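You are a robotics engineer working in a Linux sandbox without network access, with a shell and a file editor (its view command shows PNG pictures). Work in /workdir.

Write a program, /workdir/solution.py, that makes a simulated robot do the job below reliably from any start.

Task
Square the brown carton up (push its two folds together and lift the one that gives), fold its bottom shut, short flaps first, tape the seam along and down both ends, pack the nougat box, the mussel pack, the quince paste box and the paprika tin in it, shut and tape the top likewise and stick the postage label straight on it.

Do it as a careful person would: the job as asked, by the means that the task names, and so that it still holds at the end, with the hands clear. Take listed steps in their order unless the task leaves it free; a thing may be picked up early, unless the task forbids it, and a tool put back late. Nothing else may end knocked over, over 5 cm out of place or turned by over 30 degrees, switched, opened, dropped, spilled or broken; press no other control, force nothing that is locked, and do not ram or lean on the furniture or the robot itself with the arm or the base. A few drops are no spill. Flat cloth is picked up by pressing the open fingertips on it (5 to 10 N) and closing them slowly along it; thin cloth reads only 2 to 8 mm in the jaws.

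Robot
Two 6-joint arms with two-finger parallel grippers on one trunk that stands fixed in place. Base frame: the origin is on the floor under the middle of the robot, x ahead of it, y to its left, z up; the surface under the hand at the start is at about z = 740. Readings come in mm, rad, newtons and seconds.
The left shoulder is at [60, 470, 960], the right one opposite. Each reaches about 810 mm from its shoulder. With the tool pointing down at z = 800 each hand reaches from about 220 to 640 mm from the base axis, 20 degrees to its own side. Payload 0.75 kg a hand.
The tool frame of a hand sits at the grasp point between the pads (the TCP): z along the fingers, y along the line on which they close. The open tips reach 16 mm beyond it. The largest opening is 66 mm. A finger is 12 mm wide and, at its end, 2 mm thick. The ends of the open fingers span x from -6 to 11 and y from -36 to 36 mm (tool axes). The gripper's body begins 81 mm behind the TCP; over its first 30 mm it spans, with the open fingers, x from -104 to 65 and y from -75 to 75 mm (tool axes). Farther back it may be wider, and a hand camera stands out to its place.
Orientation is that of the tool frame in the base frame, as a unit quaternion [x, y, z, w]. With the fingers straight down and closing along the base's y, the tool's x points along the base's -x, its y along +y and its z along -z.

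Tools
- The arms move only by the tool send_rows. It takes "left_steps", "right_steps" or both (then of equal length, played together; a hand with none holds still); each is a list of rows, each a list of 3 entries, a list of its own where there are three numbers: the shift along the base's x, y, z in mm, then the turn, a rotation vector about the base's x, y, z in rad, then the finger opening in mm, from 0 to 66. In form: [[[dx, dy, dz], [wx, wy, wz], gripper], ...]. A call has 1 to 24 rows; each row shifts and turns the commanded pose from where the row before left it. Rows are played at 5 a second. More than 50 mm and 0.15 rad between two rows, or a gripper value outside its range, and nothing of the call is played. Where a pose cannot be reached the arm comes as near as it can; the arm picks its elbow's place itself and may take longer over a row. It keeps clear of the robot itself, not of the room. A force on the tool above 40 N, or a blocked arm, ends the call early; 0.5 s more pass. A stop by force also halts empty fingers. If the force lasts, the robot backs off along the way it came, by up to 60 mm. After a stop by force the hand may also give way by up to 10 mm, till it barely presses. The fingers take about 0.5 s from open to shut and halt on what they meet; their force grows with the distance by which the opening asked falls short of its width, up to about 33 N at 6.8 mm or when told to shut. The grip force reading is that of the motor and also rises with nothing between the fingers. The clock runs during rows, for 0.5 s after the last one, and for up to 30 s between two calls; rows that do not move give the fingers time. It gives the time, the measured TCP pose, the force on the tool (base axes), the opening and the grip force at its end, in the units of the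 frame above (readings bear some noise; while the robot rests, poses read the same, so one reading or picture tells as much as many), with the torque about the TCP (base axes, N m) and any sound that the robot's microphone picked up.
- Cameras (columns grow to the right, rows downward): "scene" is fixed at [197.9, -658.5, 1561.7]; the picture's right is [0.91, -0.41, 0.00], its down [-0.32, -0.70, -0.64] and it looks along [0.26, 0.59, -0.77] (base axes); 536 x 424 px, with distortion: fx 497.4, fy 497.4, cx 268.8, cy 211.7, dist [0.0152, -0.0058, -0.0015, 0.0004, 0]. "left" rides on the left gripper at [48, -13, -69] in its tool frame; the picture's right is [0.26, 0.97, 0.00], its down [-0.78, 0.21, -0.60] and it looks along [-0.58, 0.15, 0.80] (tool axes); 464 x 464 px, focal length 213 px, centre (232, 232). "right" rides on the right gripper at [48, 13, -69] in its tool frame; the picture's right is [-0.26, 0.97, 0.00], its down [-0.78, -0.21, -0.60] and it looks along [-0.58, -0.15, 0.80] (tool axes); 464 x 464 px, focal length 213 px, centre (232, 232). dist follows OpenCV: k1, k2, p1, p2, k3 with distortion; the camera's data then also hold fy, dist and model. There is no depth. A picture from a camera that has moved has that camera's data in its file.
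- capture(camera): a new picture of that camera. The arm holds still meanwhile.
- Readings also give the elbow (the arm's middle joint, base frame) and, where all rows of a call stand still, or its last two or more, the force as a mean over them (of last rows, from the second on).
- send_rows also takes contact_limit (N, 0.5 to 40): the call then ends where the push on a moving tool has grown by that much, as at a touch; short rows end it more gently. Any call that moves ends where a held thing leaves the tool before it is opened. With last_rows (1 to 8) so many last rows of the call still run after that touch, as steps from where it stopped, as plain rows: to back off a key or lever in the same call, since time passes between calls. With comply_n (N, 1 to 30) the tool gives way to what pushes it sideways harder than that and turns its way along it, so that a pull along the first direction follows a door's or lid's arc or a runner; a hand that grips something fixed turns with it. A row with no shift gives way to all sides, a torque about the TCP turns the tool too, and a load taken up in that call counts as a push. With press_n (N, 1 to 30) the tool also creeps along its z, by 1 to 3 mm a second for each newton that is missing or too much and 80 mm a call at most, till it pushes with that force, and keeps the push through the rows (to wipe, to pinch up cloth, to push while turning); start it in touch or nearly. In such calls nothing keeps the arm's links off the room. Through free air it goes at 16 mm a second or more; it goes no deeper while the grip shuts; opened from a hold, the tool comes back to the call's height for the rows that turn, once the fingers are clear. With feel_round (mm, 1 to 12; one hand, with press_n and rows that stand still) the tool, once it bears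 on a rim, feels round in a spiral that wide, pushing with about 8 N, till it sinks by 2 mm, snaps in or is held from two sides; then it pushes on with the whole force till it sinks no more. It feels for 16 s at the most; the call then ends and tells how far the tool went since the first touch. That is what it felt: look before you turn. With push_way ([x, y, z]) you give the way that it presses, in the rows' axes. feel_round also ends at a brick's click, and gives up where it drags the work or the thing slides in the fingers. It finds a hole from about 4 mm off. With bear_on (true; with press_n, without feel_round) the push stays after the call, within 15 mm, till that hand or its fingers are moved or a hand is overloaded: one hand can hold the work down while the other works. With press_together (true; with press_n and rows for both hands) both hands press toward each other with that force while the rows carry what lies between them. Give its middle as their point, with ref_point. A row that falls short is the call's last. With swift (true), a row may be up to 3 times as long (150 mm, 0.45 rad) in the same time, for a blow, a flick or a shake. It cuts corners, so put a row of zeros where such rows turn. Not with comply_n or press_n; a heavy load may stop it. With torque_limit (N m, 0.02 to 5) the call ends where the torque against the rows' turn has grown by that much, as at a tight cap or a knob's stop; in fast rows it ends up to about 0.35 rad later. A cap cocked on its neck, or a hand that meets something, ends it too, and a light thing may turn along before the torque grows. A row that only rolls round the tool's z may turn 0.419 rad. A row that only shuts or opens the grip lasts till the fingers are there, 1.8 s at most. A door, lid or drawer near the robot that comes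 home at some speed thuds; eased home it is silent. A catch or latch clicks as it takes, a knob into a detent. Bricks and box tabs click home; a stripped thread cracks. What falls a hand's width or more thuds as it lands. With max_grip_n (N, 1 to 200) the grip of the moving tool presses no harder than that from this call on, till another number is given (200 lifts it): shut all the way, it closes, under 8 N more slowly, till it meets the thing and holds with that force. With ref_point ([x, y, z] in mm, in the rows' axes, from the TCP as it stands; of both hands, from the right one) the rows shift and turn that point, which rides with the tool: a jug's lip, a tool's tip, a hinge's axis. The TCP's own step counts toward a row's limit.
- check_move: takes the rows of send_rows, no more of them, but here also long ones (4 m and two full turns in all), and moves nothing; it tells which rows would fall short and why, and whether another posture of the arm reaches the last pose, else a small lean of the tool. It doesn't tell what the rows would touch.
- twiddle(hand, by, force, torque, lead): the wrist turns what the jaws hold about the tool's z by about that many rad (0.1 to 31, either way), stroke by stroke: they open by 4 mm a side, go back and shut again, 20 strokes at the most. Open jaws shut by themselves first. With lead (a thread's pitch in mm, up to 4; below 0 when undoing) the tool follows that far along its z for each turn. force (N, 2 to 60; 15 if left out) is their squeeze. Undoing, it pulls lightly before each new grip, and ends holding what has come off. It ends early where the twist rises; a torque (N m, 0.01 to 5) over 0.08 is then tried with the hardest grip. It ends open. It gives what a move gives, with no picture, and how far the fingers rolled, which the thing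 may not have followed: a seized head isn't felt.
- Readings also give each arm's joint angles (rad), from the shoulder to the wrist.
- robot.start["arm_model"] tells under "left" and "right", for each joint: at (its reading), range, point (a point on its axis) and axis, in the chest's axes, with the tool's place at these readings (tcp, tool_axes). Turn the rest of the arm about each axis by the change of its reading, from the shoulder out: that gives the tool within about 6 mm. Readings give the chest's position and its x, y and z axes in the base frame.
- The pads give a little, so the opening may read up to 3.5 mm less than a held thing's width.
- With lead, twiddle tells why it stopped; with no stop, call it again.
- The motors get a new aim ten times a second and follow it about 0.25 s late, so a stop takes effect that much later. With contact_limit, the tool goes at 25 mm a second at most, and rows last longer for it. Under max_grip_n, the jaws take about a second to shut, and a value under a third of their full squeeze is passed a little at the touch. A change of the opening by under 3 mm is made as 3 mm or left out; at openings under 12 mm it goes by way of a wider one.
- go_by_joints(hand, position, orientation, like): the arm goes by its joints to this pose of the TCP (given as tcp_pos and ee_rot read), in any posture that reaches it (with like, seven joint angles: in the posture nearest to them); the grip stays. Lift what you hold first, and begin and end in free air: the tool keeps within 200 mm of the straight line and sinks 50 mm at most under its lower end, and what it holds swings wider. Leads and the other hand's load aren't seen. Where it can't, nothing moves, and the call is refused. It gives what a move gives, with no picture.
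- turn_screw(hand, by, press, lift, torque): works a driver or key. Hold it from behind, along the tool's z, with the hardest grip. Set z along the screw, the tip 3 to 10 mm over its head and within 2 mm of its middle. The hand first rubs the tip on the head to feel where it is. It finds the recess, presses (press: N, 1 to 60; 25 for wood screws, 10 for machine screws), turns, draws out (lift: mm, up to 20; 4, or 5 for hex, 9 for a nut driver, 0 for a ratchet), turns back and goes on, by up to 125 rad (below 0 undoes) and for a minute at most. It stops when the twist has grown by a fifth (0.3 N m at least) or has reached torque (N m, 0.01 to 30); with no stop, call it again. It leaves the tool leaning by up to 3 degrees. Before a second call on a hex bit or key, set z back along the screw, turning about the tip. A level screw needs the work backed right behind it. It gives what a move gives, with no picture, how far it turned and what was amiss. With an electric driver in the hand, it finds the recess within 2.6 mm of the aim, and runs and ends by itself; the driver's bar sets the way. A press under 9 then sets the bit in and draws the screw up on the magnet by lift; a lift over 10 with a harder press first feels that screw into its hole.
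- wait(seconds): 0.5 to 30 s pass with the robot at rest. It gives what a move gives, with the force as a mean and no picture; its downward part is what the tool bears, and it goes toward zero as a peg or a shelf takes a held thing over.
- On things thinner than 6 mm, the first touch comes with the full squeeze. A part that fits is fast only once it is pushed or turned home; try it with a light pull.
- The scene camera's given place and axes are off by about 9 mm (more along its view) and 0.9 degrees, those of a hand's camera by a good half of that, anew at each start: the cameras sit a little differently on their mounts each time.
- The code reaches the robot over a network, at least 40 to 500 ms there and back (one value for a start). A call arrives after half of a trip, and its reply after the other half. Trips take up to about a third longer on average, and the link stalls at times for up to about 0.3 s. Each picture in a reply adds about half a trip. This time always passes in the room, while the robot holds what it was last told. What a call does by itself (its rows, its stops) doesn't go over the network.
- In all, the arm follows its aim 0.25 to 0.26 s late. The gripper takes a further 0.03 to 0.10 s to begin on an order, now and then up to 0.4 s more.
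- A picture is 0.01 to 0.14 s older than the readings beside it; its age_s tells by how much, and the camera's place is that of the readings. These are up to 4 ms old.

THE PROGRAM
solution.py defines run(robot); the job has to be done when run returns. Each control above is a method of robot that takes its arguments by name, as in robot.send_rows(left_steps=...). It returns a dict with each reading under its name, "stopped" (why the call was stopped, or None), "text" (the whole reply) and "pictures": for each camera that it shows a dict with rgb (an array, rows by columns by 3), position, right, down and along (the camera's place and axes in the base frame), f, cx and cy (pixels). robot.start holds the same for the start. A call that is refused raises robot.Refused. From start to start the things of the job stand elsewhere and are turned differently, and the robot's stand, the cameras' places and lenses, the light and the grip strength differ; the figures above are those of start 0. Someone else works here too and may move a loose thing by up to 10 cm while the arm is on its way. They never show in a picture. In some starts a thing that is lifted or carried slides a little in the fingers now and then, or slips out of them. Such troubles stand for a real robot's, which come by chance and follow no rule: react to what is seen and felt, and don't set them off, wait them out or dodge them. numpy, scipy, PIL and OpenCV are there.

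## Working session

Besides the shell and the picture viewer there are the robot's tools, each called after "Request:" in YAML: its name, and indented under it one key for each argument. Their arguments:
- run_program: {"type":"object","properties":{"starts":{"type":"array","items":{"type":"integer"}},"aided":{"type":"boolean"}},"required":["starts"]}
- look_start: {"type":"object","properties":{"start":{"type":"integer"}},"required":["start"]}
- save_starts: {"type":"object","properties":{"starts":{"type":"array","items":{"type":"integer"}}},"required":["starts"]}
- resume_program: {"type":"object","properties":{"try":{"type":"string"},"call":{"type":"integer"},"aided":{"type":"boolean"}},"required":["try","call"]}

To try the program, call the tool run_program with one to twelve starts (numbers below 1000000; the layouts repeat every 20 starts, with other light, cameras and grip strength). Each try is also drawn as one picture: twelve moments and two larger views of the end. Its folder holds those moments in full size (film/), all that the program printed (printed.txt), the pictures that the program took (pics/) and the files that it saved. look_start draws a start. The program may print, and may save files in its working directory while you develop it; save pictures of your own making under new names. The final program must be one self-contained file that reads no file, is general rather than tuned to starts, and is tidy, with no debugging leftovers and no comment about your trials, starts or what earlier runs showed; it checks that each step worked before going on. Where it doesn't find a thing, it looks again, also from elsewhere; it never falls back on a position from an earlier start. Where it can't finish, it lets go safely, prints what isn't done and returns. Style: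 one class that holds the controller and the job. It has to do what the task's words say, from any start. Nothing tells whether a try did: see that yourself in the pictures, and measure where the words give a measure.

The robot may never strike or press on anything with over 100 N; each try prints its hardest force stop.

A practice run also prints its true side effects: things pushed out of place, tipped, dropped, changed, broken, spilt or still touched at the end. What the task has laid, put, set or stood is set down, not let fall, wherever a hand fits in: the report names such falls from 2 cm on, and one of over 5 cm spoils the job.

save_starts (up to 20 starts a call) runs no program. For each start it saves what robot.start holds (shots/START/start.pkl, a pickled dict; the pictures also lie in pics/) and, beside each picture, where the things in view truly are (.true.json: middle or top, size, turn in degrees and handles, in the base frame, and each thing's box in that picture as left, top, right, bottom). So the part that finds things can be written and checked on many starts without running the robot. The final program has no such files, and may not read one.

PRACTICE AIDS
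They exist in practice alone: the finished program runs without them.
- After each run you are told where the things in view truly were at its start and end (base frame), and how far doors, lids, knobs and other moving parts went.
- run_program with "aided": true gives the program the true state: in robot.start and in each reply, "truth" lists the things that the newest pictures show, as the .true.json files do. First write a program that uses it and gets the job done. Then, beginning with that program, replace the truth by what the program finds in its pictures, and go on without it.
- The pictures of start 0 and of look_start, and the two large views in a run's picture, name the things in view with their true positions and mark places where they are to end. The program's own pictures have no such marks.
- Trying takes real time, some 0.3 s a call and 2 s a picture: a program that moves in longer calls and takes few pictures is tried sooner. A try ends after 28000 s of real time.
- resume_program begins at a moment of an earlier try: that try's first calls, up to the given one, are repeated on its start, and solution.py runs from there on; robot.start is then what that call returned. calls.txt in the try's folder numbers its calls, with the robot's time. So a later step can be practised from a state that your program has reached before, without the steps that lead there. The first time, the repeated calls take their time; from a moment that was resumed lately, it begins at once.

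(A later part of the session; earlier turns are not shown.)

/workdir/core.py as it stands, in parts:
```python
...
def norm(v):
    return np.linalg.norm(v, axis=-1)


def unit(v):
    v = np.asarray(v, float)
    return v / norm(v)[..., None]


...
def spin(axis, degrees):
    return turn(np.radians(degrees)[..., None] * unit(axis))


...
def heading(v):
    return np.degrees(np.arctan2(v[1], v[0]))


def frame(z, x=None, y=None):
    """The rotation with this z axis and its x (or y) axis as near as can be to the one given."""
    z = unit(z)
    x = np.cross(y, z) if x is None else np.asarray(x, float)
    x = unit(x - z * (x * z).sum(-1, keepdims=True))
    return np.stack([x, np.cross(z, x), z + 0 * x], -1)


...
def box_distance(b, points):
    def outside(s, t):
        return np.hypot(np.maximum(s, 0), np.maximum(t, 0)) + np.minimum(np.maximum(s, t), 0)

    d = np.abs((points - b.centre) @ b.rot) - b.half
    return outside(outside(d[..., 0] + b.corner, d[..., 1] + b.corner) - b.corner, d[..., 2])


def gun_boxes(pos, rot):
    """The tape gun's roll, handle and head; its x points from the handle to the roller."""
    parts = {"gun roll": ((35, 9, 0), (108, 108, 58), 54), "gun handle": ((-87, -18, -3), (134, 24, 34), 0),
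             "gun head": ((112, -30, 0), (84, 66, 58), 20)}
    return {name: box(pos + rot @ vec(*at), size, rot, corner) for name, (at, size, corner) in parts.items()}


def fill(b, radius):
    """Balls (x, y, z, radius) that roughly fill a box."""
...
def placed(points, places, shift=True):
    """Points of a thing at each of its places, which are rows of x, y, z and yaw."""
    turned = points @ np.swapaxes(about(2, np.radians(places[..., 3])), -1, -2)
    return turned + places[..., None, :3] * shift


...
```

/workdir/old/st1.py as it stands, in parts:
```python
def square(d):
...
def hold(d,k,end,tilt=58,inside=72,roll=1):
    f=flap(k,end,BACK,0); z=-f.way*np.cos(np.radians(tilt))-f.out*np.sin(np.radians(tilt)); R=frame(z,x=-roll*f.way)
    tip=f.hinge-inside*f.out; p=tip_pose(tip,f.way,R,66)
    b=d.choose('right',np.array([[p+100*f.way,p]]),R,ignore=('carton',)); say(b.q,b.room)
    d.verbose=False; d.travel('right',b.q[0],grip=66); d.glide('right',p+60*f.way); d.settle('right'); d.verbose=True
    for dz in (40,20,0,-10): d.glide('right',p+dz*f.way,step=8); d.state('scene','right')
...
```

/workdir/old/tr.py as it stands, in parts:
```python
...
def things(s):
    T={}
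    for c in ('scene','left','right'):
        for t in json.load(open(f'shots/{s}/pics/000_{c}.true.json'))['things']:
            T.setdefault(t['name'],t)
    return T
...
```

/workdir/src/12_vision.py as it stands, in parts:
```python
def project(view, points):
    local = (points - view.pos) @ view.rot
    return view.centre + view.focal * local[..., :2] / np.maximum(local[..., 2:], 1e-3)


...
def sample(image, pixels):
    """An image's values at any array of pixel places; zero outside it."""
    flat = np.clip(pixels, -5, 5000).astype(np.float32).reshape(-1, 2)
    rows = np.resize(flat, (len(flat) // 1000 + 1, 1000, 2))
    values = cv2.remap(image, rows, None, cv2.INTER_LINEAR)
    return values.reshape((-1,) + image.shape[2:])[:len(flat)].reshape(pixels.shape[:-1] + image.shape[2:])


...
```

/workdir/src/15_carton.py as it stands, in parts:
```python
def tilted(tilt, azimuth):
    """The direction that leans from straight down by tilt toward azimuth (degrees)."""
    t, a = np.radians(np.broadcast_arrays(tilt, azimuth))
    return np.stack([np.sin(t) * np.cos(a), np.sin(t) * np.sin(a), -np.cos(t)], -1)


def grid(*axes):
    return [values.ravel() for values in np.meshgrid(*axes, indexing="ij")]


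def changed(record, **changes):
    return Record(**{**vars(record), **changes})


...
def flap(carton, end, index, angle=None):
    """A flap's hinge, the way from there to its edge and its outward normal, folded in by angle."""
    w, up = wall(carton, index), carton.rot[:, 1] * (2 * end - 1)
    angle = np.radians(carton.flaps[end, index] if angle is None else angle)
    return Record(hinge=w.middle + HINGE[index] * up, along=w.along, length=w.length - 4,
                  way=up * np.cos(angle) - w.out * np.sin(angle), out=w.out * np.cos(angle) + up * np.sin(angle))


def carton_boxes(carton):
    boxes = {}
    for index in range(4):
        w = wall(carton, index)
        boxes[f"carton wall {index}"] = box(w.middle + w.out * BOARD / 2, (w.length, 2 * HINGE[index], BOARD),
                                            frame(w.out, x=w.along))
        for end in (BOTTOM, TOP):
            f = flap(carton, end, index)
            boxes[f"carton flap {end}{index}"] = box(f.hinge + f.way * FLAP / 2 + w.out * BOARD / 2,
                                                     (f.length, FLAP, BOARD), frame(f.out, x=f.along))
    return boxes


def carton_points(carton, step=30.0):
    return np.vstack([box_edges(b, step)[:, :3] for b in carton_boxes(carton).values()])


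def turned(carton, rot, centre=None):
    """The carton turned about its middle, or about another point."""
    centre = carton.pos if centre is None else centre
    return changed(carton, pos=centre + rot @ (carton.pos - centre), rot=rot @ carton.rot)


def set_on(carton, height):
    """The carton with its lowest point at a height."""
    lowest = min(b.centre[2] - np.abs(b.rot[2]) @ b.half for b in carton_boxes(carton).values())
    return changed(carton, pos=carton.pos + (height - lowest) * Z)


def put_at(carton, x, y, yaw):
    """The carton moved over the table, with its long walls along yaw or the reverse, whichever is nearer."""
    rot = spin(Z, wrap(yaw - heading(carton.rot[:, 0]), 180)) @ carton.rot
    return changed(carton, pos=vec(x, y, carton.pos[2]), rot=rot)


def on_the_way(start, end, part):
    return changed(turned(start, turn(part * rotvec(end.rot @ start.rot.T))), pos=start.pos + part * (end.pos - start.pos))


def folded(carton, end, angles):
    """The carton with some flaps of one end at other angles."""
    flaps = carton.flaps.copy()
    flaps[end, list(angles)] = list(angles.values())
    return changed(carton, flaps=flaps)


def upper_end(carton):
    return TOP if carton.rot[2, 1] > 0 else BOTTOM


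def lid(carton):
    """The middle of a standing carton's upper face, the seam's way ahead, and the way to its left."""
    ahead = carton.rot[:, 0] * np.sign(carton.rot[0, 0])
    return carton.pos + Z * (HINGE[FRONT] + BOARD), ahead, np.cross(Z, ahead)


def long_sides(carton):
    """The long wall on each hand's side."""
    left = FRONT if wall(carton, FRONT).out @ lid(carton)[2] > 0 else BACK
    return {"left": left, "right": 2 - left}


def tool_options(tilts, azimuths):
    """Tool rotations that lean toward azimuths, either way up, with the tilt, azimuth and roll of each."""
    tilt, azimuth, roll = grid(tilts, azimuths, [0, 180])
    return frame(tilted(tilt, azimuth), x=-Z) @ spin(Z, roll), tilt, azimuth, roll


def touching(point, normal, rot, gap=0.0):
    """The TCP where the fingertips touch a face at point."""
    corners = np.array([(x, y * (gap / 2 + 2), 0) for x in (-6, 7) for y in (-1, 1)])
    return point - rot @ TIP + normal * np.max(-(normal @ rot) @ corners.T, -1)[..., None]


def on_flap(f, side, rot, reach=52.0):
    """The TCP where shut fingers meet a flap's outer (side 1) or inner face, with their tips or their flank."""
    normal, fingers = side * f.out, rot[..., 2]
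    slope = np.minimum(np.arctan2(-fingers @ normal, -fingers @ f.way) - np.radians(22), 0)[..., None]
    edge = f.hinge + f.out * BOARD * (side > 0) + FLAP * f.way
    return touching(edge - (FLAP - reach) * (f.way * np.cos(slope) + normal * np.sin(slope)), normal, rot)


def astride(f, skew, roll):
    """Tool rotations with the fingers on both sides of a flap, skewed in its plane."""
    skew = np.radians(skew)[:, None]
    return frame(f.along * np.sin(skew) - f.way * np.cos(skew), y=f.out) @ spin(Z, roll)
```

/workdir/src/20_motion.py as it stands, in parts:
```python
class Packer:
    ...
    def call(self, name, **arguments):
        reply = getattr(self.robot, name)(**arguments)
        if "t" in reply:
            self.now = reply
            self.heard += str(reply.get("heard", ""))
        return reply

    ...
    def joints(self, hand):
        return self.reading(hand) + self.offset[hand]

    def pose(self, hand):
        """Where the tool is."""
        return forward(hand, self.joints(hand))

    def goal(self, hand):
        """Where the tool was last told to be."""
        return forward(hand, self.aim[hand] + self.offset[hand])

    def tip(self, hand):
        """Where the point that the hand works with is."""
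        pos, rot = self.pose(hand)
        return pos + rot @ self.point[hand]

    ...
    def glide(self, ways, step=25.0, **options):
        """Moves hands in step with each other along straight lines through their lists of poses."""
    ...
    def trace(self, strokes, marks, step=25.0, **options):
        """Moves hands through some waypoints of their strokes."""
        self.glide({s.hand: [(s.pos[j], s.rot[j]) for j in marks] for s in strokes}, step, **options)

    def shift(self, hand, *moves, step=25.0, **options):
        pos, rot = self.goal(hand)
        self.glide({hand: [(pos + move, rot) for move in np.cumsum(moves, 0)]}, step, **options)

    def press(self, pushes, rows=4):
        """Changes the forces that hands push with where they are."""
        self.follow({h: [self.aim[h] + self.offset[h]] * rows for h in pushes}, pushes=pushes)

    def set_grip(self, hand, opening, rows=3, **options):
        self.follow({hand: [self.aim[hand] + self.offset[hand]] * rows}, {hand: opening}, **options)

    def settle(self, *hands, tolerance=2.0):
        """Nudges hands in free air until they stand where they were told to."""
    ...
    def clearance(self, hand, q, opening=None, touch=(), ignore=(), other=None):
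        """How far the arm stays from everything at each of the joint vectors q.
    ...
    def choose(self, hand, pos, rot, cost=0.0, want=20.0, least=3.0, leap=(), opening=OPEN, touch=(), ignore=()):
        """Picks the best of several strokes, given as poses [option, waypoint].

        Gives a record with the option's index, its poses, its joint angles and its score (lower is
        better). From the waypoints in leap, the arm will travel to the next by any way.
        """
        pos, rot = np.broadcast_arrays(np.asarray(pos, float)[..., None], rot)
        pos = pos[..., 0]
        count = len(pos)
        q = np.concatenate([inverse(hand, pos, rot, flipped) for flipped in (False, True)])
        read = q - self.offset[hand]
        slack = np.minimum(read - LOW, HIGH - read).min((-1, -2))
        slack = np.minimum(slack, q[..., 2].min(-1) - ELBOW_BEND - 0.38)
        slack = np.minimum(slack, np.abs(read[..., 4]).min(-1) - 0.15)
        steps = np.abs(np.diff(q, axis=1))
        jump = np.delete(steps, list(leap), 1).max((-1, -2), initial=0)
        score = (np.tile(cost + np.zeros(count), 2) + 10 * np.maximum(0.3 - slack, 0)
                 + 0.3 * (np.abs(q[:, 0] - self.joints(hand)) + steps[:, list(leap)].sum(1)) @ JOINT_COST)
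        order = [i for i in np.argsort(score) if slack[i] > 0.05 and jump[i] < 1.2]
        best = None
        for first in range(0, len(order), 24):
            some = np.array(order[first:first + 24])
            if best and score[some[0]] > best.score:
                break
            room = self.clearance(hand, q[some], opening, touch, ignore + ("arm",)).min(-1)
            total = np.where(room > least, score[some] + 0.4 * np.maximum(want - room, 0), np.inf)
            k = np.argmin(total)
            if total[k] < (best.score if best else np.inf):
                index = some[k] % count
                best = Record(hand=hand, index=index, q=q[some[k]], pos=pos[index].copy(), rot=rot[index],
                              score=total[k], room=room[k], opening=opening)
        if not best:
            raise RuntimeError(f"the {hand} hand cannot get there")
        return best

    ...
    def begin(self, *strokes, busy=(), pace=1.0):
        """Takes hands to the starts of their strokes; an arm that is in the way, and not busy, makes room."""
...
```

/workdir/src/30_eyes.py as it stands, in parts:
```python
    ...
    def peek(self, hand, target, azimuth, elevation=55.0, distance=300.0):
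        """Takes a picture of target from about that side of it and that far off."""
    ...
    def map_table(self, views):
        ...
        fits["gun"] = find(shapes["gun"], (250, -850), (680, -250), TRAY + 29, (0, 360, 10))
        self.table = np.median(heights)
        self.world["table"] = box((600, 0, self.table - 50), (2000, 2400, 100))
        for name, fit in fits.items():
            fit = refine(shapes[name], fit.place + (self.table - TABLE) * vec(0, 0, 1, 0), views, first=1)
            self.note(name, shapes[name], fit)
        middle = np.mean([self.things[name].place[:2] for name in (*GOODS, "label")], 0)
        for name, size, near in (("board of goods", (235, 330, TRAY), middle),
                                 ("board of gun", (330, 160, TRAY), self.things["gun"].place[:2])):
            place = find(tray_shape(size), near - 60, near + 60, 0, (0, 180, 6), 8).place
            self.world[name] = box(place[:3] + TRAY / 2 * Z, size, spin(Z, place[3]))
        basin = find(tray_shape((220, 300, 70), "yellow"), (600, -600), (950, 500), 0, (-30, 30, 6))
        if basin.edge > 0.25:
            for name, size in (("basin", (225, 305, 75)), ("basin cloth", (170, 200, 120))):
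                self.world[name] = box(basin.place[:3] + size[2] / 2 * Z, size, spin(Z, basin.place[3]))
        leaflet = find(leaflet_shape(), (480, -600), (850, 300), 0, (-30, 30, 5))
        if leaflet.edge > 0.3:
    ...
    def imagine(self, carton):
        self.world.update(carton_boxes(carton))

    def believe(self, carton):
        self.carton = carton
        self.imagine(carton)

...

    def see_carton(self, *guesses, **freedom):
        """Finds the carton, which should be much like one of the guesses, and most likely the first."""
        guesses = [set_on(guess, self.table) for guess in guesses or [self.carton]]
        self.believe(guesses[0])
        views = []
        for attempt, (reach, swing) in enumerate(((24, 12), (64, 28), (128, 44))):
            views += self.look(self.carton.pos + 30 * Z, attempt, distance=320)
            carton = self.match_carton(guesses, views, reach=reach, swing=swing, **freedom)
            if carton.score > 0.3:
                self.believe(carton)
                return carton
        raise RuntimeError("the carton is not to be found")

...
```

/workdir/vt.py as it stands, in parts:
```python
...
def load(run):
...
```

```bash
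cd /workdir; for r in 039 040 046 047 048 049; do echo == $r; grep -v tight runs/$r*/log.txt | cut -c1-120 | grep -E "th |CK|loaded|STOP|sweep|pinch" | head -19; done
```

```text
== 039
loaded /workdir/runs/038_start6/ck_68.70.pkl
     th 35.8 c 407 -162 862 u [-0.19 -0.98 -0.  ] a [ 0.01  0.   -1.  ] 0 0 -0 0 | . 1 -1 .
     th 35.8 c 408 -161 862 u [-0.19 -0.98 -0.  ] a [ 0.01  0.   -1.  ] -0 0 -0 0 | 2 . -1 .
     th 87.1 c 407 -162 862 u [-0.18 -0.98 -0.  ] a [ 0.  0. -1.] -0 0 0 0 | 1 . -1 .
CK 90 call 64 t 82.7
== 040
loaded /workdir/runs/039_start6/ck_82.70.pkl
     th 87.2 c 407 -162 862 u [-0.17 -0.98 -0.  ] a [ 0.  0. -1.] -0 0 0 0 | 1 . -1 .
== 046
loaded /workdir/runs/045_start6/ck_112.80.pkl
     th 62.5 c 411 -135 866 u [-0.41 -0.91 -0.01] a [-0.03  0.02 -1.  ] -1 0 2 -1 | 1 . . -1
     th 64.5 c 379 -129 861 u [-0.1 -1.   0. ] a [-0. -0. -1.] -1 0 1 -1 | . -1 0 .
CK free call 94 t 120.5
     th 66.0 c 378 -132 861 u [-0.1 -1.   0. ] a [-0. -0. -1.] -1 0 1 -0 | 1 -1 0 -1
     th 59.7 c 385 -132 861 u [ 0.29 -0.96  0.  ] a [ 0.  0. -1.] -1 3 1 4 | 1 -1 0 -1
     th 42.9 c 380 -131 861 u [ 0.5  -0.87 -0.  ] a [-0. -0. -1.] -1 3 -0 4 | . -1 0 -1
     th 34.8 c 378 -130 861 u [ 0.6 -0.8  0. ] a [ 0.  0. -1.] -1 3 -0 2 | . -1 . -1
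     th 26.9 c 377 -129 861 u [ 0.58 -0.82  0.  ] a [ 0. -0. -1.] -1 2 -0 2 | . -1 -0 .
CK shorts call 107 t 133.1
     th 25.8 c 377 -130 861 u [ 0.59 -0.81  0.  ] a [-0. -0. -1.] -1 2 -0 2 | . -1 . -1
     th 29.7 c 374 -133 877 u [ 0.59 -0.81  0.  ] a [-0.05 -0.04 -1.  ] -1 1 -0 2 | . -1 -0 .
     th 45.6 c 372 -136 885 u [ 0.62 -0.79  0.01] a [-0.06 -0.05 -1.  ] -1 1 -0 2 | -0 -1 . -1
     th 56.0 c 368 -152 861 u [ 0.66 -0.75 -0.  ] a [ 0.  0. -1.] -1 0 -1 1 | -0 -1 0 -1
CK released call 116 t 139.6
== 047
loaded /workdir/runs/045_start6/ck_112.80.pkl
     th 62.5 c 411 -135 866 u [-0.41 -0.91 -0.01] a [-0.03  0.02 -1.  ] -1 0 2 -1 | 1 . . -1
     th 63.5 c 379 -132 862 u [-0.1  -0.99  0.  ] a [ 0. -0. -1.] -1 0 2 -1 | . -1 0 .
CK held call 96 t 118.7
     th 76.8 c 370 -147 862 u [-0.09 -1.    0.  ] a [ 0. -0. -1.] -1 0 2 5 | . . 0 -1
     th 92.3 c 366 -167 861 u [-0.08 -1.   -0.  ] a [ 0.  0. -1.] -1 0 1 10 | . . 0 -1
     th 107.8 c 368 -189 861 u [-0.09 -1.   -0.  ] a [ 0.  0. -1.] -1 0 -0 9 | . . 0 -1
     th 120.9 c 373 -206 861 u [-0.11 -0.99 -0.  ] a [ 0.  0. -1.] -1 0 -3 9 | . . 0 -1
     th 127.9 c 377 -214 861 u [-0.15 -0.99 -0.  ] a [-0.  0. -1.] -1 0 -4 10 | . -1 1 -1
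     th 135.0 c 392 -226 861 u [-0.14 -0.99  0.  ] a [-0. -0. -1.] -1 0 3 -0 | -2 . 4 -1
CK short call 110 t 130.9
     th 135.0 c 394 -226 862 u [-0.13 -0.99  0.  ] a [ 0. -0. -1.] -1 0 4 -1 | -2 . 3 -1
     th 135.0 c 391 -221 863 u [-0.14 -0.99 -0.01] a [-0.01  0.01 -1.  ] -1 0 4 -1 | -1 . 1 -1
     th 133.5 c 385 -215 863 u [-0.1  -0.99 -0.02] a [-0.01  0.02 -1.  ] -1 0 3 -0 | . -1 1 -1
     th 91.0 c 368 -164 863 u [-0.09 -1.   -0.01] a [ 0.    0.01 -1.  ] -1 0 2 1 | . . 1 -1
CK released call 119 t 137.9
== 048
loaded /workdir/runs/047_start6/ck_118.70.pkl
     th 63.5 c 379 -132 862 u [-0.1  -0.99  0.  ] a [ 0. -0. -1.] -1 0 2 -1 | . -1 0 .
     th 77.3 c 364 -94 861 u [-0.88 -0.47  0.  ] a [-0. -0. -1.] -1 0 1 -1 | . -1 . .
CK free call 103 t 129.1
pinch -20 -15 0 room 11
     th 77.3 c 363 -94 862 u [-0.88 -0.47 -0.  ] a [ 0. -0. -1.] -1 -0 1 -1 | . -1 0 .
CK pinched call 108 t 135.9
     th 77.1 c 364 -94 862 u [-0.88 -0.47  0.  ] a [-0. -0. -1.] -1 11 0 -1 | . -1 -0 .
     th 76.7 c 364 -94 862 u [-0.88 -0.47  0.  ] a [-0. -0. -1.] -1 22 -3 -1 | . -1 -0 .
     th 76.8 c 365 -94 862 u [-0.88 -0.48  0.  ] a [-0.  0. -1.] -1 33 -6 -1 | . -1 0 .
     th 77.7 c 365 -95 861 u [-0.89 -0.46  0.  ] a [-0. -0. -1.] -1 44 -9 -1 | . -1 2 .
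CK 48 call 117 t 142.3
     th 79.9 c 399 -88 861 u [-0.89 -0.46  0.  ] a [-0.  0. -1.] -1 21 -2 -1 | 1 -1 . .
     th 79.6 c 409 -84 861 u [-0.89 -0.46  0.  ] a [-0.  0. -1.] -1 21 -2 -1 | 1 -1 1 .
     th 79.4 c 415 -81 861 u [-0.89 -0.45  0.  ] a [-0. -0. -1.] -1 21 -2 -1 | 1 -1 1 .
     th 79.7 c 415 -78 861 u [-0.89 -0.45  0.  ] a [-0. -0. -1.] -1 21 -2 -1 | 3 -1 -1 .
     th 79.7 c 416 -80 861 u [-0.89 -0.45  0.  ] a [-0. -0. -1.] -1 21 -2 -1 | 2 -1 1 .
     th 79.7 c 416 -80 861 u [-0.89 -0.45  0.  ] a [-0. -0. -1.] -1 21 -2 -1 | 2 -1 1 .
     th 79.7 c 416 -81 861 u [-0.89 -0.45  0.  ] a [-0. -0. -1.] -1 20 -2 -1 | . -1 1 .
== 049
loaded /workdir/runs/048_start6/ck_156.00.pkl
     th 79.7 c 415 -81 861 u [-0.89 -0.46  0.  ] a [ 0. -0. -1.] -1 18 -2 -1 | . . . .
     th 79.7 c 383 -151 861 u [-1.  0. -0.] a [ 0. -0. -1.] -1 18 -1 -1 | . . 0 .
CK placed call 146 t 169.0
pinch -20 0 0 room 11
     th 80.0 c 382 -152 862 u [-1. -0.  0.] a [-0.    0.01 -1.  ] -1 47 -8 -1 | 1 -1 . .
     th 83.4 c 389 -154 861 u [-1.  0.  0.] a [-0.  0. -1.] -1 45 -3 -1 | 1 -1 . .
     th 80.7 c 417 -158 861 u [-1.    0.02  0.  ] a [-0. -0. -1.] -1 24 -2 -1 | 1 -1 1 .
     th 80.6 c 424 -158 861 u [-1.    0.02  0.  ] a [-0. -0. -1.] -1 22 -2 -1 | 1 -1 1 .
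    free th 80.5 c 425 -159 861 u [-1.    0.02  0.  ] a [-0.  0. -1.] -1 22 -2 -1 | . -1 . .
CK one call 161 t 185.5
pinch 20 15 180 room 10
     th 80.1 c 423 -156 862 u [-1.    0.01 -0.01] a [ 0.01 -0.   -1.  ] -7 22 -2 46 | 2 . . -1
     th 82.7 c 413 -154 861 u [-1.   -0.01 -0.  ] a [ 0.  0. -1.] -3 22 -2 40 | 1 . . -1
     th 82.8 c 382 -151 861 u [-1.   -0.04 -0.  ] a [ 0. -0. -1.] -2 22 -2 23 | 1 . 1 -1
     th 82.8 c 385 -151 864 u [-1.   -0.04  0.02] a [-0.02  0.   -1.  ] -2 22 -2 15 | 1 . 1 -1
    free th 82.9 c 378 -152 861 u [-1.   -0.05 -0.  ] a [ 0. -0. -1.] -2 22 -2 14 | . . . -1
CK two call 176 t 202.1
```

```bash
cd /workdir
python3 - <<'E'
p='/workdir/src/20_motion.py'; s=open(p).read()
s=s.replace('''        score = (np.tile(cost + np.zeros(count), 2) + 10 * np.maximum(0.3 - slack, 0)
                 + 0.3 * (np.abs(q[:, 0] - self.joints(hand)) + steps[:, list(leap)].sum(1)) @ JOINT_COST)
''','''        way_there = 0.3 * np.abs(q[:, 0] - self.joints(hand)) @ JOINT_COST
        score = (np.tile(cost + np.zeros(count), 2) + 10 * np.maximum(0.3 - slack, 0) + way_there
                 + 0.3 * steps[:, list(leap)].sum(1) @ JOINT_COST)
''')
s=s.replace("score=total[k], room=room[k], opening=opening)","score=total[k], strain=total[k] - way_there[some[k]], opening=opening)")
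s=s.replace("and its score (lower is\n        better).","and its strain (lower is\n        better).")
s=s.replace("        order = [i for i in np.argsort(score) if slack[i] > 0.05 and jump[i] < 1.2]\n","        order = [i for i in np.argsort(score) if slack[i] > 0.05 and jump[i] < 1.2][:400]\n")
open(p,'w').write(s)
E
cat > src/40_places.py <<'E'
    # ------------------------------------------------------------------ finding room for the carton

    def room_for(self, points, overhang=0.0):
        """How far sets of points stay from the other things and from the table's edge."""
        room = np.where(points[..., 2] < self.table + 15, points[..., 0] - self.table_edge + overhang, 100)
        for name, b in self.world.items():
            if not name.startswith(("carton", "table")):
                room = np.minimum(room, box_distance(b, points))
        return room.min(-1)

    def strain(self, plan, carton):
        """How hard it would be to carry out a plan with the carton there."""
        room = self.room_for(carton_points(carton), 45 * (carton.angle == 0))
        self.imagine(carton)
        try:
            return sum(stroke.strain for stroke in plan(carton)) + 0.2 * max(25 - room, 0) if room > 2 else np.inf
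        except RuntimeError:
            return np.inf
        finally:
            self.imagine(self.carton)

    def best_place(self, plan, usual, spread):
        """The carton at the place (x, y, yaw) about the usual one that suits a plan best, and the strain there."""
        points = carton_points(put_at(self.carton, 0, 0, 0), 40)
        best, least, spread = vec(*usual), np.inf, vec(*spread)
        for _ in range(8):
            places = best + self.rng.normal(size=(600, 3)) * spread * np.linspace(0, 1, 600)[:, None] ** 0.25
            room = self.room_for(placed(points, np.insert(places, 2, 0, axis=1)), 45 * (self.carton.angle == 0))
            for place in places[room > 5][:24 if np.isinf(least) else 12]:
                strain = self.strain(plan, put_at(self.carton, *place))
                if strain < least:
                    best, least = place, strain
            spread = spread * (1.2 if np.isinf(least) else 0.55)
            if spread[1] < 12:
                break
        if np.isinf(least):
            raise RuntimeError("there is no room to work on the carton")
        return put_at(self.carton, *best), least

    def bring(self, plan, move, usual, spread=(35, 60, 10)):
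        """Moves the carton until it stands well for a plan."""
        target, least = self.best_place(plan, usual, spread)
        for attempt in range(7):
            if self.strain(plan, self.carton) < least + 2.5 + attempt:
                return
            self.attempt(move, put_at(self.carton, *target.pos[:2], heading(target.rot[:, 0])))

    def reach_toward(self, plan, target):
        """Plans to move the carton to a target, or else part of the way; gives where to, and the strokes."""
        for part in (1, 0.6, 0.35):
            there = on_the_way(self.carton, target, part)
            try:
                return there, plan(self.carton, there)
            except RuntimeError:
                continue
        raise RuntimeError("the carton cannot be moved there")

    def plan_drag(self, flat, target):
        strokes = []
        for hand, along in (("left", -110), ("right", 70)):
            rot, tilt, _, _ = tool_options([5, 20, 35, 50, 60], np.arange(0, 360, 20))
            path = [on_the_way(flat, target, part) for part in (0, 0, 0.5, 1, 1)]
            pos = [touching(k.pos + along * k.rot[:, 0] + (BOARD + z) * Z, Z, rot)
                   for k, z in zip(path, (40, -5, -5, -5, 60))]
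            strokes.append(self.choose(hand, np.stack(pos, 1), rot[:, None], tilt / 20, opening=0,
                                       touch=("table", "carton")))
        return strokes

    def drag(self, target):
        """Slides the flat carton over the table under two fingertips."""
        there, strokes = self.reach_toward(self.plan_drag, target)
        self.begin(*strokes)
        self.settle(*SIDE)
        self.trace(strokes, [1, 2, 3], 10)
        self.trace(strokes, [4])
        self.believe(there)
        self.see_anyhow()

    def plan_carry(self, carton, target):
        end, poses, costs = upper_end(carton), [], []
        side, skew, roll = grid([-40, -20, 0, 20, 40], [-45, -30, -15, 0, 15, 30, 45], [0, 180])
        for index in (FRONT, BACK):
            path = []
            for part, lift, back in ((0, 0, 40), (0, 0, 0), (0, 6, 0), (0.33, 6, 0), (0.67, 6, 0), (1, 6, 0), (1, 0, 0),
                                     (1, 0, 45)):
                f = flap(on_the_way(carton, target, part), end, index)
                rot = astride(f, skew, roll)
                pos = f.hinge + f.way * (FLAP - 12) + f.out * BOARD / 2 + np.outer(side, f.along)
                path.append((pos + lift * Z - back * rot[..., 2], rot))
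            poses.append([np.stack(column, 1) for column in zip(*path)])
            costs.append(np.abs(skew) / 30 + np.abs(side) / 30)
        pos, rot = map(np.concatenate, zip(*poses))
        return self.choose("right", pos, rot, np.concatenate(costs), opening=36, ignore=("carton",))

    def carry(self, target):
        """Moves the open carton by one of its long flaps."""
        there, stroke = self.reach_toward(self.plan_carry, target)
        self.begin(stroke)
        self.settle("right")
        self.trace([stroke], [1], 15)
        self.set_grip("right", 0, max_grip_n=200)
        self.trace([stroke], range(2, 7), 15)
        self.believe(there)
        self.set_grip("right", 36)
        self.trace([stroke], [7])
        self.see_carton(loose=[upper_end(there)])

    def plan_shove(self, carton, target):
        strokes = []
        for hand, tilts, turns, gap in (("left", [35, 45, 55, 65], [-15, 0, 15, 30], 0), ("right", [35, 45, 55], [0], OPEN)):
            outward = -SIDE[hand] * lid(carton)[2]
            rot, tilt, _, _ = tool_options(tilts, heading(-outward) + vec(*turns))
            path = []
            for part, off, lift in ((0, 30, 60), (0, 12, 0), (0, -3, 0), (0.5, -3, 0), (1, -3, 0), (1, 20, 0), (1, 35, 60)):
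                there = on_the_way(carton, target, part)
                swing = there.rot @ carton.rot.T
                rots, normal = swing @ rot if gap else rot, swing @ outward
                path.append((touching(there.pos + (HALF_WIDE + off) * normal + (10 + lift) * Z, normal, rots, gap), rots))
            pos, rot = (np.stack(column, 1) for column in zip(*path))
            strokes.append(self.choose(hand, pos, rot, np.abs(tilt - 50) / 10, opening=gap, ignore=("carton",)))
        return strokes

    def shove(self, target):
        """Slides the shut carton over the table between both hands."""
        there, strokes = self.reach_toward(self.plan_shove, target)
        left = lid(self.carton)[2]
        self.begin(*strokes)
        self.trace(strokes, [1])
        self.settle(*SIDE)
        self.trace(strokes, [2], 5)
        self.press({hand: 12 * SIDE[hand] * left for hand in SIDE})
        self.trace(strokes, [3, 4], 8, pushes={hand: 12 * SIDE[hand] * lid(there)[2] for hand in SIDE})
        self.believe(there)
        self.press({hand: np.zeros(3) for hand in SIDE})
        self.trace(strokes, [5, 6])
        self.see_carton()
E
cat > src/50_square.py <<'E'
    # ------------------------------------------------------------------ squaring the carton up

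    def plan_open(self, flat):
        """Both hands bear on the folds; the right one pushes and lifts its fold, and the left one follows."""
        along = flat.rot[:, 0]
        start = flat.pos * [1, 1, 0] + self.table * Z - along * (LENGTH + WIDTH) / 2

        def corner(hand, ahead, height, tilt):
            inward = -SIDE[hand] * along
            rot = frame(tilted(tilt, heading(inward)), x=-inward)
            return start + ahead * along + height * Z - rot @ (TIP - 6 * X), rot

        def fold(angle, push, slide, drop=0):
            way = vec(LENGTH + WIDTH * np.cos(np.radians(angle)), WIDTH * np.sin(np.radians(angle)))
            return way - push * unit(way) + (slide - 12, 4 - drop)

        left = [(-14, 45, 27)] + [(-14, 5, 27)] * 4
        right = [(365, 45, 30), (365, 9, 30), (329, 9, 30), (*fold(9, 20, 0), 30), (*fold(14, 28, 0), 30)]
        for angle, push, slide, drop, left_tilt, right_tilt in (
                (28, 18, 0, 0, 27, 28), (42, 10, 10, 0, 32, 25), (55, 6, 30, 2, 38, 22), (70, 4, 50, 8, 44, 20),
                (85, 2, 60, 12, 49, 20), (100, 0, 60, 12, 53, 20), (85, 0, 60, 12, 52, 20), (70, 0, 60, 12, 52, 20),
                (52, 0, 60, 8, 52, 20)):
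            left.append((slide - 12, 15 * np.sin(np.radians(left_tilt)) + 3 * (angle > 30), left_tilt))
            right.append((*fold(angle, push, slide, drop), right_tilt))
        left.append((15, 100, 40))
        right.append((*fold(45, -25, 60, -60), 20))
        return [self.choose(hand, *(np.array([column]) for column in zip(*(corner(hand, *mark) for mark in marks))),
                            want=15, least=0, touch=("table",), ignore=("carton", "board"))
                for hand, marks in (("left", left), ("right", right))]

    def opened(self, flat, angle=50.0):
        """The carton as it should lie once it is opened."""
        ahead = 48 - WIDTH / 2 * (1 - np.cos(np.radians(angle)))
        return set_on(changed(flat, pos=flat.pos + ahead * flat.rot[:, 0], angle=angle), self.table)

    def open_up(self, lift):
        flat, strokes = self.carton, self.plan_open(self.carton)
        self.begin(*strokes)
        self.settle(*SIDE)
        self.glide({s.hand: [(s.pos[1] + 10 * Z, s.rot[1]), (s.pos[1] - 7 * Z, s.rot[1])] for s in strokes}, 7)
        for stroke, above in zip(strokes, (-1.0, lift)):
            stroke.pos[:, 2] += self.pose(stroke.hand)[0][2] + above - stroke.pos[1, 2]
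        self.trace(strokes, [1])
        self.settle("right", tolerance=0.8)
        self.trace(strokes, [2, 3, 4], 5)
        self.trace(strokes, [5], 7)
        if norm(self.pose("right")[0] - self.goal("right")[0]) > 20:
            self.trace(strokes, [3, 2, 1, 0], 10)
            raise RuntimeError("the carton did not open")
        self.trace(strokes, range(6, 11), 7)
        self.call("wait", seconds=3)
        self.trace(strokes, range(11, 14), 7)
        self.believe(self.opened(flat))
        self.trace(strokes, [14])
        self.see_carton(shear=30)

    def plan_stand(self, lying, target):
        """The right hand lifts the upper flap of the near end until the carton stands on its far end."""
        along = lying.rot[:, 0]
        far = flap(target, TOP, FRONT)
        pivot = far.hinge + FLAP * far.way
        side, skew, bend, roll = grid([-60, -30, 0, 30], np.arange(-75, 76, 15), [0, 10, 20, 30], [0, 180])
        start = turned(target, spin(along, 90), pivot)

        def pinch(carton, bend):
            f = flap(carton, BOTTOM, BACK, 0)
            rot = spin(f.along, bend)
            return (f.hinge + rot @ (f.way * (FLAP - 10) + f.out * BOARD / 2) + np.outer(side, f.along),
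                    rot @ astride(f, skew, roll))

        pos, rot = pinch(lying, 0 * bend)[0], pinch(lying, bend)[1]
        path = [(pos - 45 * rot[..., 2], rot), (pos, rot), pinch(lying, bend)]
        for angle in (15, 30, 45, 60, 75, 90):
            carton = turned(target, spin(along, 90 - angle), pivot)
            carton.pos = carton.pos + (lying.pos - start.pos) * max(1 - angle / 60, 0) + 10 * Z * (angle < 60)
            path.append(pinch(carton, bend * max(1 - angle / 45, 0)))
        path.append((path[-1][0] - 45 * path[-1][1][..., 2], path[-1][1]))
        pos, rot = (np.stack(column, 1) for column in zip(*path))
        cost = bend / 12 + np.abs(skew) / 50 + np.abs(side + 15) / 50
        return [self.choose("right", pos, rot, cost, opening=44, ignore=("carton",))]

    def stood(self, lying):
        carton = set_on(turned(lying, spin(lying.rot[:, 0], -90)), self.table)
        return changed(carton, pos=carton.pos + X * (np.clip(carton.pos[0], self.table_edge + 120, 420) - carton.pos[0]))

    def stand_up(self):
        target = self.stood(self.carton)
        stroke, = self.plan_stand(self.carton, target)
        self.begin(stroke)
        self.settle("right")
        self.trace([stroke], [1], 15)
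        self.trace([stroke], [2], 5, grips={"right": 14})
        self.set_grip("right", 0, max_grip_n=200)
        self.trace([stroke], range(3, 9), 15)
        self.believe(target)
        self.set_grip("right", 36)
        self.trace([stroke], [9])
        self.see_carton(shear=30)

    def plan_bend(self, carton):
        """The right hand holds the back wall by its flap while the left one pushes the folds well past square."""
        angles = [carton.angle] * 2 + list(np.linspace(carton.angle, 150, 7)[1:]) + [115, 90, 72, 72]
        side, skew, roll = grid([-40, -20, 0, 20], [-30, -15, 0, 15, 30, 45], [0, 180])
        tilt, aside, left_roll = grid([40, 50, 60], [-30, -15, 0, 15, 30], [0, 180])
        right, left = [], []
        for j, angle in enumerate(angles):
            there, off = changed(carton, angle=angle), 45 * (j in (0, len(angles) - 1))
            f = flap(there, BOTTOM, BACK, 0)
            rot = astride(f, skew, roll)
            right.append((f.hinge + f.way * (FLAP - 16) + f.out * BOARD / 2 + np.outer(side, f.along)
                          - off * rot[..., 2], rot))
            f = flap(there, BOTTOM, LEFT, 0)
            rot = frame(tilted(tilt, heading(carton.rot[:, 0] - f.out) + aside), x=-Z) @ spin(Z, left_roll)
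            point = f.hinge + 35 * f.way + 36 * f.along + f.out * (BOARD + 10 * (j < 2 or j > 9)) + off * (Z + 0.4 * f.out)
            left.append((touching(point, f.out, rot), rot))
        left, right = ([np.stack(column, 1) for column in zip(*path)] for path in (left, right))
        right = self.choose("right", *right, np.abs(skew - 10) / 30 + np.abs(side + 20) / 40, opening=36, ignore=("carton",))
        left = self.choose("left", *left, np.abs(tilt - 50) / 15 + np.abs(aside) / 30, opening=0, ignore=("carton",))
        if (self.clearance("left", left.q, 0, ignore=tuple(self.world), other=right.q[len(angles) // 2]) < 0).any():
            raise RuntimeError("the hands would meet")
        return [right, left]

    def bend_square(self):
        strokes = self.plan_bend(self.carton)
        self.begin(*strokes)
        self.settle(*SIDE)
        self.trace(strokes, [1], 15)
        self.set_grip("right", 0, max_grip_n=200)
        self.trace(strokes, range(2, 8), 8)
        self.call("wait", seconds=5)
        self.trace(strokes, range(8, 11), 10)
        self.believe(changed(self.carton, angle=76.0))
        self.set_grip("right", 36)
        self.trace(strokes, [11])
        self.see_carton(shear=20, loose=[BOTTOM])

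    def square_up(self):
        def whole_plan(flat):
            lying = self.opened(flat)
            return self.plan_open(flat) + self.plan_stand(lying, self.stood(lying))

        for attempt in range(12):
            if self.carton.angle < 20 and self.carton.rot[2, 2] > 0.9:
                self.bring(whole_plan, self.drag, (410, -170, -100), (45, 70, 15))
                self.attempt(self.open_up, (2.0, 0.5, 3.5)[attempt % 3])
            elif self.carton.rot[2, 1] > -0.9:
                self.attempt(self.stand_up)
            elif self.carton.angle < 68:
                self.bring(self.plan_bend, self.carry, (*self.carton.pos[:2], heading(self.carton.rot[:, 0])))
                self.attempt(self.bend_square)
            else:
                return
        raise RuntimeError("the carton does not stand square")
E
cat > src/60_shut.py <<'E'
    # ------------------------------------------------------------------ shutting and taping an end

    def plan_crease(self, carton, index):
        """One finger sweeps a short flap in; then both pinch it against its wall, so that it stays down."""
        end = upper_end(carton)
        upright, start = flap(carton, end, index, 0), min(carton.flaps[end, index], 50)
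        axis = np.cross(upright.way, -upright.out)
        side, skew, late_skew, roll = grid([-15, 0, 15], [-20, 0, 20], [-30, -15, 0, 15, 30], [0, 180])
        path, gaps = [], []

        def add(point, tilt, gap, skew, flank=0):
            rot, normal = spin(axis, tilt) @ astride(upright, skew, roll), spin(axis, tilt) @ upright.out
            across = gap / 2 + 0.37 * flank + 2 * (flank > 0)
            path.append((point + np.outer(side, upright.along) + across * normal - (TIP[2] - flank) * rot[..., 2], rot))
            gaps.append(gap)

        for more, least, above, outside in ((0, -90, 45, 6), (0, -90, 10, 6), (10, 12, -8, 0), (20, 30, -8, 0),
                                            (22, 48, -6, 0), (24, 60, -4, 0)):
            f = flap(carton, end, index, max(start + more, least))
            add(f.hinge + BOARD * f.out + FLAP * f.way + above * Z + outside * upright.out, 42, OPEN, skew, 22)
        for angle, tilt, part, spare in ((75, 28, 0, 30), (90, 10, 0.3, 30), (105, -8, 0.7, 30), (122, -20, 1, 12),
                                         (137, -25, 1, 3), (152 if end == BOTTOM else 148, -25, 1, 0)):
            f = flap(carton, end, index, angle)
            point = f.hinge + BOARD * f.out + (50 if angle < 100 else 46) * f.way
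            gap = ((upright.hinge - point) @ upright.out + BOARD + spare) / np.cos(np.radians(tilt))
            add(point - 3 * Z * (angle < 110), tilt, min(OPEN, gap), skew + part * (late_skew - skew))
        for above, tilt in ((-5, -15), (25, -8), (85, -8)):
            add(upright.hinge - 40 * upright.out + above * Z, tilt, OPEN, late_skew)
        pos, rot = (np.stack(column, 1) for column in zip(*path))
        stroke = self.choose("right", pos, rot, (np.abs(skew) + np.abs(late_skew)) / 20 + np.abs(side) / 30, 14, -5,
                             opening=55, ignore=(f"carton flap {end}{index}",), touch=("carton wall",))
        return changed(stroke, gaps=gaps, opening=OPEN)

    def crease(self, index):
        stroke, end = self.plan_crease(self.carton, index), upper_end(self.carton)
        self.begin(stroke)
        self.trace([stroke], [1])
        self.settle("right")
        self.trace([stroke], range(2, 9), 8)
        for j in (9, 10, 11):
            self.trace([stroke], [j], 8, grips={"right": stroke.gaps[j]})
        self.call("wait", seconds=4)
        self.trace([stroke], [12], 10, grips={"right": OPEN})
        self.trace([stroke], [13, 14])
        before = self.carton
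        self.see_carton(changed(folded(before, end, {index: 88}), angle=88.0), loose=[end], shear=9 * (before.angle < 85))

    def plan_fold(self, carton):
        """Both hands lay the long flaps down together; the left one then goes on to hold them at the seam."""
        end, (top, ahead, left), strokes = upper_end(carton), lid(carton), []
        for hand, tilts, turns, best in (("left", [45, 52, 60, 68], [0, 15, 30], 60), ("right", [35, 45, 55], [-30, -15, 0], 45)):
            index, inward = long_sides(carton)[hand], heading(SIDE[hand] * left)
            rot, tilt, azimuth, _ = tool_options(tilts, inward + vec(*turns))
            start = min(carton.flaps[end, index], 60)
            pos = [on_flap(flap(carton, end, index, angle), 1, rot) - 4 * Z * (angle == 90)
                   for angle in np.r_[start - 20, start - 20, np.linspace(start, 90, 10)]]
            pos[0] = pos[0] - 50 * rot[..., 2] + 20 * Z
            if hand == "left":
                pos.append(pos[-1] + 15 * Z)
                pos += [touching(top - 50 * ahead + aside * left + above * Z, Z, rot)
                        for aside, above in ((-18, 15), (-18, 0), (-18, 17), (52, 17), (52, 0), (80, 60))]
            else:
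                pos.append(pos[-1] + 90 * Z - 40 * left)
            strokes.append(self.choose(hand, np.stack(pos, 1), rot[:, None], np.abs(tilt - best) / 10 + np.abs(azimuth - inward) / 40,
                                       12, 0, opening=0, ignore=(f"carton flap {end}",), touch=("carton wall",)))
        return strokes

    def fold_and_hold(self):
        """Shuts the long flaps and leaves the left hand bearing on them; gives that hand's stroke."""
        end, (left, right) = upper_end(self.carton), self.plan_fold(self.carton)
        self.begin(right, left)
        self.settle(*SIDE)
        self.trace([left, right], [1], 20)
        self.trace([left, right], range(2, 12), 10)
        self.trace([left], [12, 13, 14], 12)
        self.press({"left": -15 * Z})
        self.believe(changed(folded(self.carton, end, dict.fromkeys(range(4), 90)), angle=90.0))
        self.trace([right], [12])
        carton = self.see_carton(loose=[end], hands=["right"])
        if carton.flaps[end, [FRONT, BACK]].min() < 72:
            raise RuntimeError("the long flaps did not shut")
        self.believe(folded(carton, end, dict.fromkeys(range(4), 90)))
        return left

    def plan_gun(self):
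        place = self.things["gun"].place
        aside, rot = vec(0, 2, -2, 4, -4, 6, -6), spin(Z, place[3])
        pos = place[:3] + rot @ GUN_GRIP + np.array([(-20, 0, 100), (-20, 0, 40), (0, 0, 0), (0, 0, 20), (0, 0, 120)])
        return self.choose("right", pos[None], (spin(Z, aside) @ rot @ gun_hold())[:, None], np.abs(aside) / 2, least=-20,
                           opening=60, touch=("gun", "board of gun"))

    def take_gun(self):
        stroke = self.approach("gun", self.plan_gun)
        self.trace([stroke], [2], 10)
        self.settle("right")
        self.set_grip("right", 0, 4, max_grip_n=200)
        if not 18 < self.gap("right") < 26:
            raise RuntimeError("the tape gun's handle was missed")
        gun = gun_boxes(-GUN_GRIP @ gun_hold(), gun_hold().T)
        self.hold("right", "gun", [fill(b, 20) for b in gun.values()], stroke)
        self.point["right"] = (ROLLER - GUN_GRIP) @ gun_hold()
        self.trace([stroke], [4], 15)

    def plan_tape(self, carton):
        marks = [(HALF_LONG + 40, 40, 0), (HALF_LONG + 30, -58, 0), (HALF_LONG + 12, 0, 0), (30, 12, 15), (-10, 12, 28),
                 (-40, 12, 42), (-70, 12, 50), (-HALF_LONG, 12, 58), (-HALF_LONG - 24, -55, 58), (-HALF_LONG - 12, -55, 46),
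                 (-HALF_LONG - 35, -50, 35)]
        pos, rot = (np.array([column]) for column in zip(*(gun_pose(carton, *mark) for mark in marks)))
        load, self.load["right"] = self.load["right"], gun_load()
        try:
            return self.choose("right", pos, rot, least=-5, opening=22, ignore=("carton", "gun"))
        finally:
            self.load["right"] = load

    def roll_to(self, *marks, step=8.0, push=None):
        """Moves the gun's roller through marks along the seam, above the lid and of lean; gives what was heard."""
        self.heard = ""
        self.glide({"right": [gun_pose(self.carton, *mark) for mark in marks]}, step,
                   pushes=None if push is None else {"right": -push * Z})
        return self.heard

    def meet_wall(self, way, height, lean):
        """Brings the roller to an end wall until tape is heard coming off; gives where along the seam that is."""
        for off in range(14, -20, -4):
            if "rip" in self.roll_to((way * (HALF_LONG + off), height, lean)):
                break
        self.roll_to((way * (HALF_LONG + off - 3), height, lean))
        return way * (HALF_LONG + off - 3)

    def lay_tape(self, holding):
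        """Rolls the tape up the far wall, along the seam and down the near wall, and cuts it there."""
        edge, down = HALF_LONG, -56
        self.begin(self.plan_tape(self.carton), busy=("left",))
        self.roll_to((edge + 30, down, 0), step=20)
        self.settle("right")
        wall_at = self.meet_wall(1, down, 0)
        self.roll_to((wall_at, -2, 0), (edge + 14, 6, 0), (edge + 12, 20, 2), (edge, 26, 4), (edge - 10, 22, 5))
        self.roll_to((edge - 10, 8, 5), step=4, push=6)
        self.roll_to((30, 8, 15), step=12)
        self.press({"left": np.zeros(3)}, 2)
        self.trace([holding], [15, 16, 17], 12)
        self.press({"left": -15 * Z}, 2)
        self.roll_to((-10, 8, 28), (-40, 8, 42), (8 - edge, 8, 58), step=12, push=5)
        self.roll_to((4 - edge, 16, 58), push=0)
        self.roll_to((-edge - 14, 18, 58), (-edge - 24, 4, 58), (-edge - 22, -14, 58))
        wall_at = self.meet_wall(-1, -14, 58)
        for deeper in (0, 4, 8):
            self.roll_to((wall_at + deeper, down, 58))
            if "snap" in self.roll_to(*[(wall_at + deeper, down, lean) for lean in (54, 50, 46, 43, 39, 35)]):
                break
        self.roll_to((-edge - 35, -50, 38))
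        self.press({"left": np.zeros(3)}, 2)
        self.trace([holding], [18])
        self.shift("right", vec(-10, 0, 110))

    def taped(self):
        """Whether tape shows along the seam and on both end walls."""
        top, ahead, left = lid(self.carton)
        shares = []
        for way in (1, -1):
            views = [self.peek("right", top + way * HALF_LONG * ahead, heading(way * ahead - 0.7 * left), 40, 200)]
            for points in (top + np.outer(way * np.linspace(5, HALF_LONG - 8, 8), ahead),
                           top + way * HALF_LONG * ahead - np.outer([8, 14, 20, 26], Z)):
                points = points + np.outer([-6, 0, 6], left)[:, None]
                pixels = project(views[0], points)
                known = sample(views[0].clear, pixels) > 0.99
                shares.append((sample(views[0].tone, pixels)[known][:, 2] > 0.5).mean() if known.any() else 1.0)
        return min(shares) > 0.6

    def seal(self):
        holding = self.fold_and_hold()
        for tries_left in (2, 1, 0):
            try:
                self.take_gun()
                break
            except RuntimeError:
                if not tries_left or not self.push["left"].any():
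                    raise
                self.withdraw("right")
        self.lay_tape(holding)
        self.put_back("right")
        self.see_carton(loose=[upper_end(self.carton)])

    def shut(self, end):
        """Folds an end shut, short flaps first, and tapes it."""
        def whole_plan(carton):
            down = folded(changed(carton, angle=90.0), end, {LEFT: 88, RIGHT: 88})
            self.imagine(down)
            strokes = [self.plan_tape(down), *self.plan_fold(down)]
            strokes += [self.plan_crease(folded(down, end, {index: 0}), index) for index in (RIGHT, LEFT)]
            return strokes + (self.plan_turn(folded(down, end, dict.fromkeys(range(4), 90))) if end == BOTTOM else [])

        self.bring(whole_plan, self.carry, (375, -165, -20))
        for _ in range(10):
            flaps = self.carton.flaps[end]
            if flaps[[FRONT, BACK]].min() > 78:
                self.believe(folded(self.carton, end, dict.fromkeys(range(4), 90)))
                if self.taped():
                    return
                self.attempt(self.seal)
            elif flaps[[RIGHT, LEFT]].min() < 78 and flaps[[FRONT, BACK]].max() < 25:
                self.attempt(self.crease, RIGHT if flaps[RIGHT] < 78 else LEFT)
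            else:
                if self.strain(whole_plan, self.carton) == np.inf and flaps[[FRONT, BACK]].max() < 25:
                    self.bring(whole_plan, self.carry, (375, -165, -20))
                self.attempt(self.seal)
        raise RuntimeError("the end is not shut and taped")

    # ------------------------------------------------------------------ turning the carton over

    def plan_turn(self, carton):
        """The hands squeeze the long walls; the right one rolls the carton over about the left one's tip."""
        across = carton.rot[:, 2] * np.sign(carton.rot[1, 2])
        ahead, first = np.cross(across, Z), 0 if carton.rot[2, 1] < -0.7 else 90
        ways = [-1, 1] if first == 0 else [np.sign(np.cross(carton.rot[:, 1], Z) @ across)]
        middle = carton.pos + 8 * carton.rot[:, 1]
        marks = [(middle + 60 * Z, 30, first), (middle, 12, first), (middle, 0, first)]
        for angle in range(first, 181, 15):
            rolled = set_on(turned(carton, spin(across, ways[0] * (angle - first))), self.table + 12)
            height = max((rolled.pos + 8 * rolled.rot[:, 1])[2], self.table + 138 * (angle == 90))
            marks.append((middle * [1, 1, 0] + height * Z, 0, angle))
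        low = marks[-1][0] - 13 * Z
        marks += [(low, 0, 180), (low, 25, 180), (low + 40 * Z, 40, 180)]
        rot, tilt, azimuth, _ = tool_options([35, 45, 55, 65], heading(-across) + vec(-15, 0, 15, 30))
        pos = np.stack([touching(centre + (HALF_WIDE + off) * across, across, rot) for centre, off, _ in marks], 1)
        left = self.choose("left", pos, rot[:, None], np.abs(tilt - 55) / 10 + np.abs(azimuth - heading(-across)) / 30,
                           opening=0, ignore=("carton",))
        early, late, aside, way, roll = grid([15, 25, 35], [25, 35, 45], [-20, 0, 20], ways, [0, 180])
        path = []
        for centre, off, angle in marks:
            tips = spin(across, way * angle) @ ahead
            dip = np.tan(np.radians((early if angle < 90 else late) * abs(np.cos(np.radians(angle)))))
            fingers = across - np.outer(dip, Z) + np.outer(np.tan(np.radians(aside * np.sin(np.radians(angle)))), ahead)
            rot = frame(fingers - tips * (fingers * tips).sum(-1, keepdims=True), y=tips) @ spin(Z, roll)
            path.append((touching(centre - (HALF_WIDE + off) * across, -across, rot, OPEN), rot))
        pos, rot = (np.stack(column, 1) for column in zip(*path))
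        right = self.choose("right", pos, rot, (early + late + np.abs(aside)) / 20, ignore=("carton",))
        return [left, changed(right, axis=across * way[right.index], angle=180 - first)]

    def roll_over(self):
        start, strokes = self.carton, self.plan_turn(self.carton)
        across, last = start.rot[:, 2] * np.sign(start.rot[1, 2]), len(strokes[0].pos) - 1
        self.begin(*strokes)
        self.trace(strokes, [1])
        self.settle(*SIDE)
        self.trace(strokes, [2], 5)
        self.press({hand: 18 * SIDE[hand] * across for hand in SIDE})
        for stroke in strokes:
            stroke.pos += across * ((self.pose(stroke.hand)[0] - self.goal(stroke.hand)[0]) @ across)
        for j in range(3, last - 1):
            self.trace(strokes, [j], 12)
            if sum(SIDE[h] * (self.pose(h)[0] - self.goal(h)[0]) @ across for h in SIDE) > 22:
                self.press({hand: np.zeros(3) for hand in SIDE})
                self.glide({h: [(self.goal(h)[0] - 30 * SIDE[h] * across, self.goal(h)[1])] for h in SIDE})
                raise RuntimeError("the carton slid from the hands")
        self.believe(set_on(turned(start, spin(strokes[1].axis, strokes[1].angle)), self.table))
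        self.press({hand: np.zeros(3) for hand in SIDE})
        self.trace(strokes, [last - 1, last])
        self.see_carton(loose=[TOP])

    def turn_over(self):
        for _ in range(5):
            if self.carton.rot[2, 1] > 0.9:
                return
            if self.strain(self.plan_turn, self.carton) == np.inf:
                self.bring(self.plan_turn, self.shove, (375, -165, -10))
            self.attempt(self.roll_over)
        raise RuntimeError("the carton does not stand on its bottom")
E
cat >> src/15_carton.py <<'E'


def gun_hold():
    """How the tool is turned in the gun's own axes while it holds the handle."""
    return frame(tilted(45, 0), x=X)


def gun_load():
    return np.vstack([fill(b, 20) for b in gun_boxes(-GUN_GRIP @ gun_hold(), gun_hold().T).values()])


def gun_pose(carton, along, above, lean):
    """The tool pose that has the gun's roller at a place over the seam, with the gun leaning back by lean."""
    top, ahead, left = lid(carton)
    rot = spin(-left, float(lean)) @ np.column_stack([-Z, ahead, -left])
    return top + along * ahead + above * Z + rot @ (GUN_GRIP - ROLLER), rot @ gun_hold()
E
python3 - <<'E'
p='/workdir/src/60_shut.py'; s=open(p).read()
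s=s.replace('''        gun = gun_boxes(-GUN_GRIP @ gun_hold(), gun_hold().T)
        self.hold("right", "gun", [fill(b, 20) for b in gun.values()], stroke)''','''        self.hold("gun", gun_load(), stroke)''')
open(p,'w').write(s)
p='/workdir/src/30_eyes.py'; s=open(p).read()
s=s.replace("def see_carton(self, *guesses, **freedom):","def see_carton(self, *guesses, hands=SIDE, **freedom):").replace("attempt, distance=320)","attempt, hands, 320)")
open(p,'w').write(s)
E
```

```text
(no output)
```

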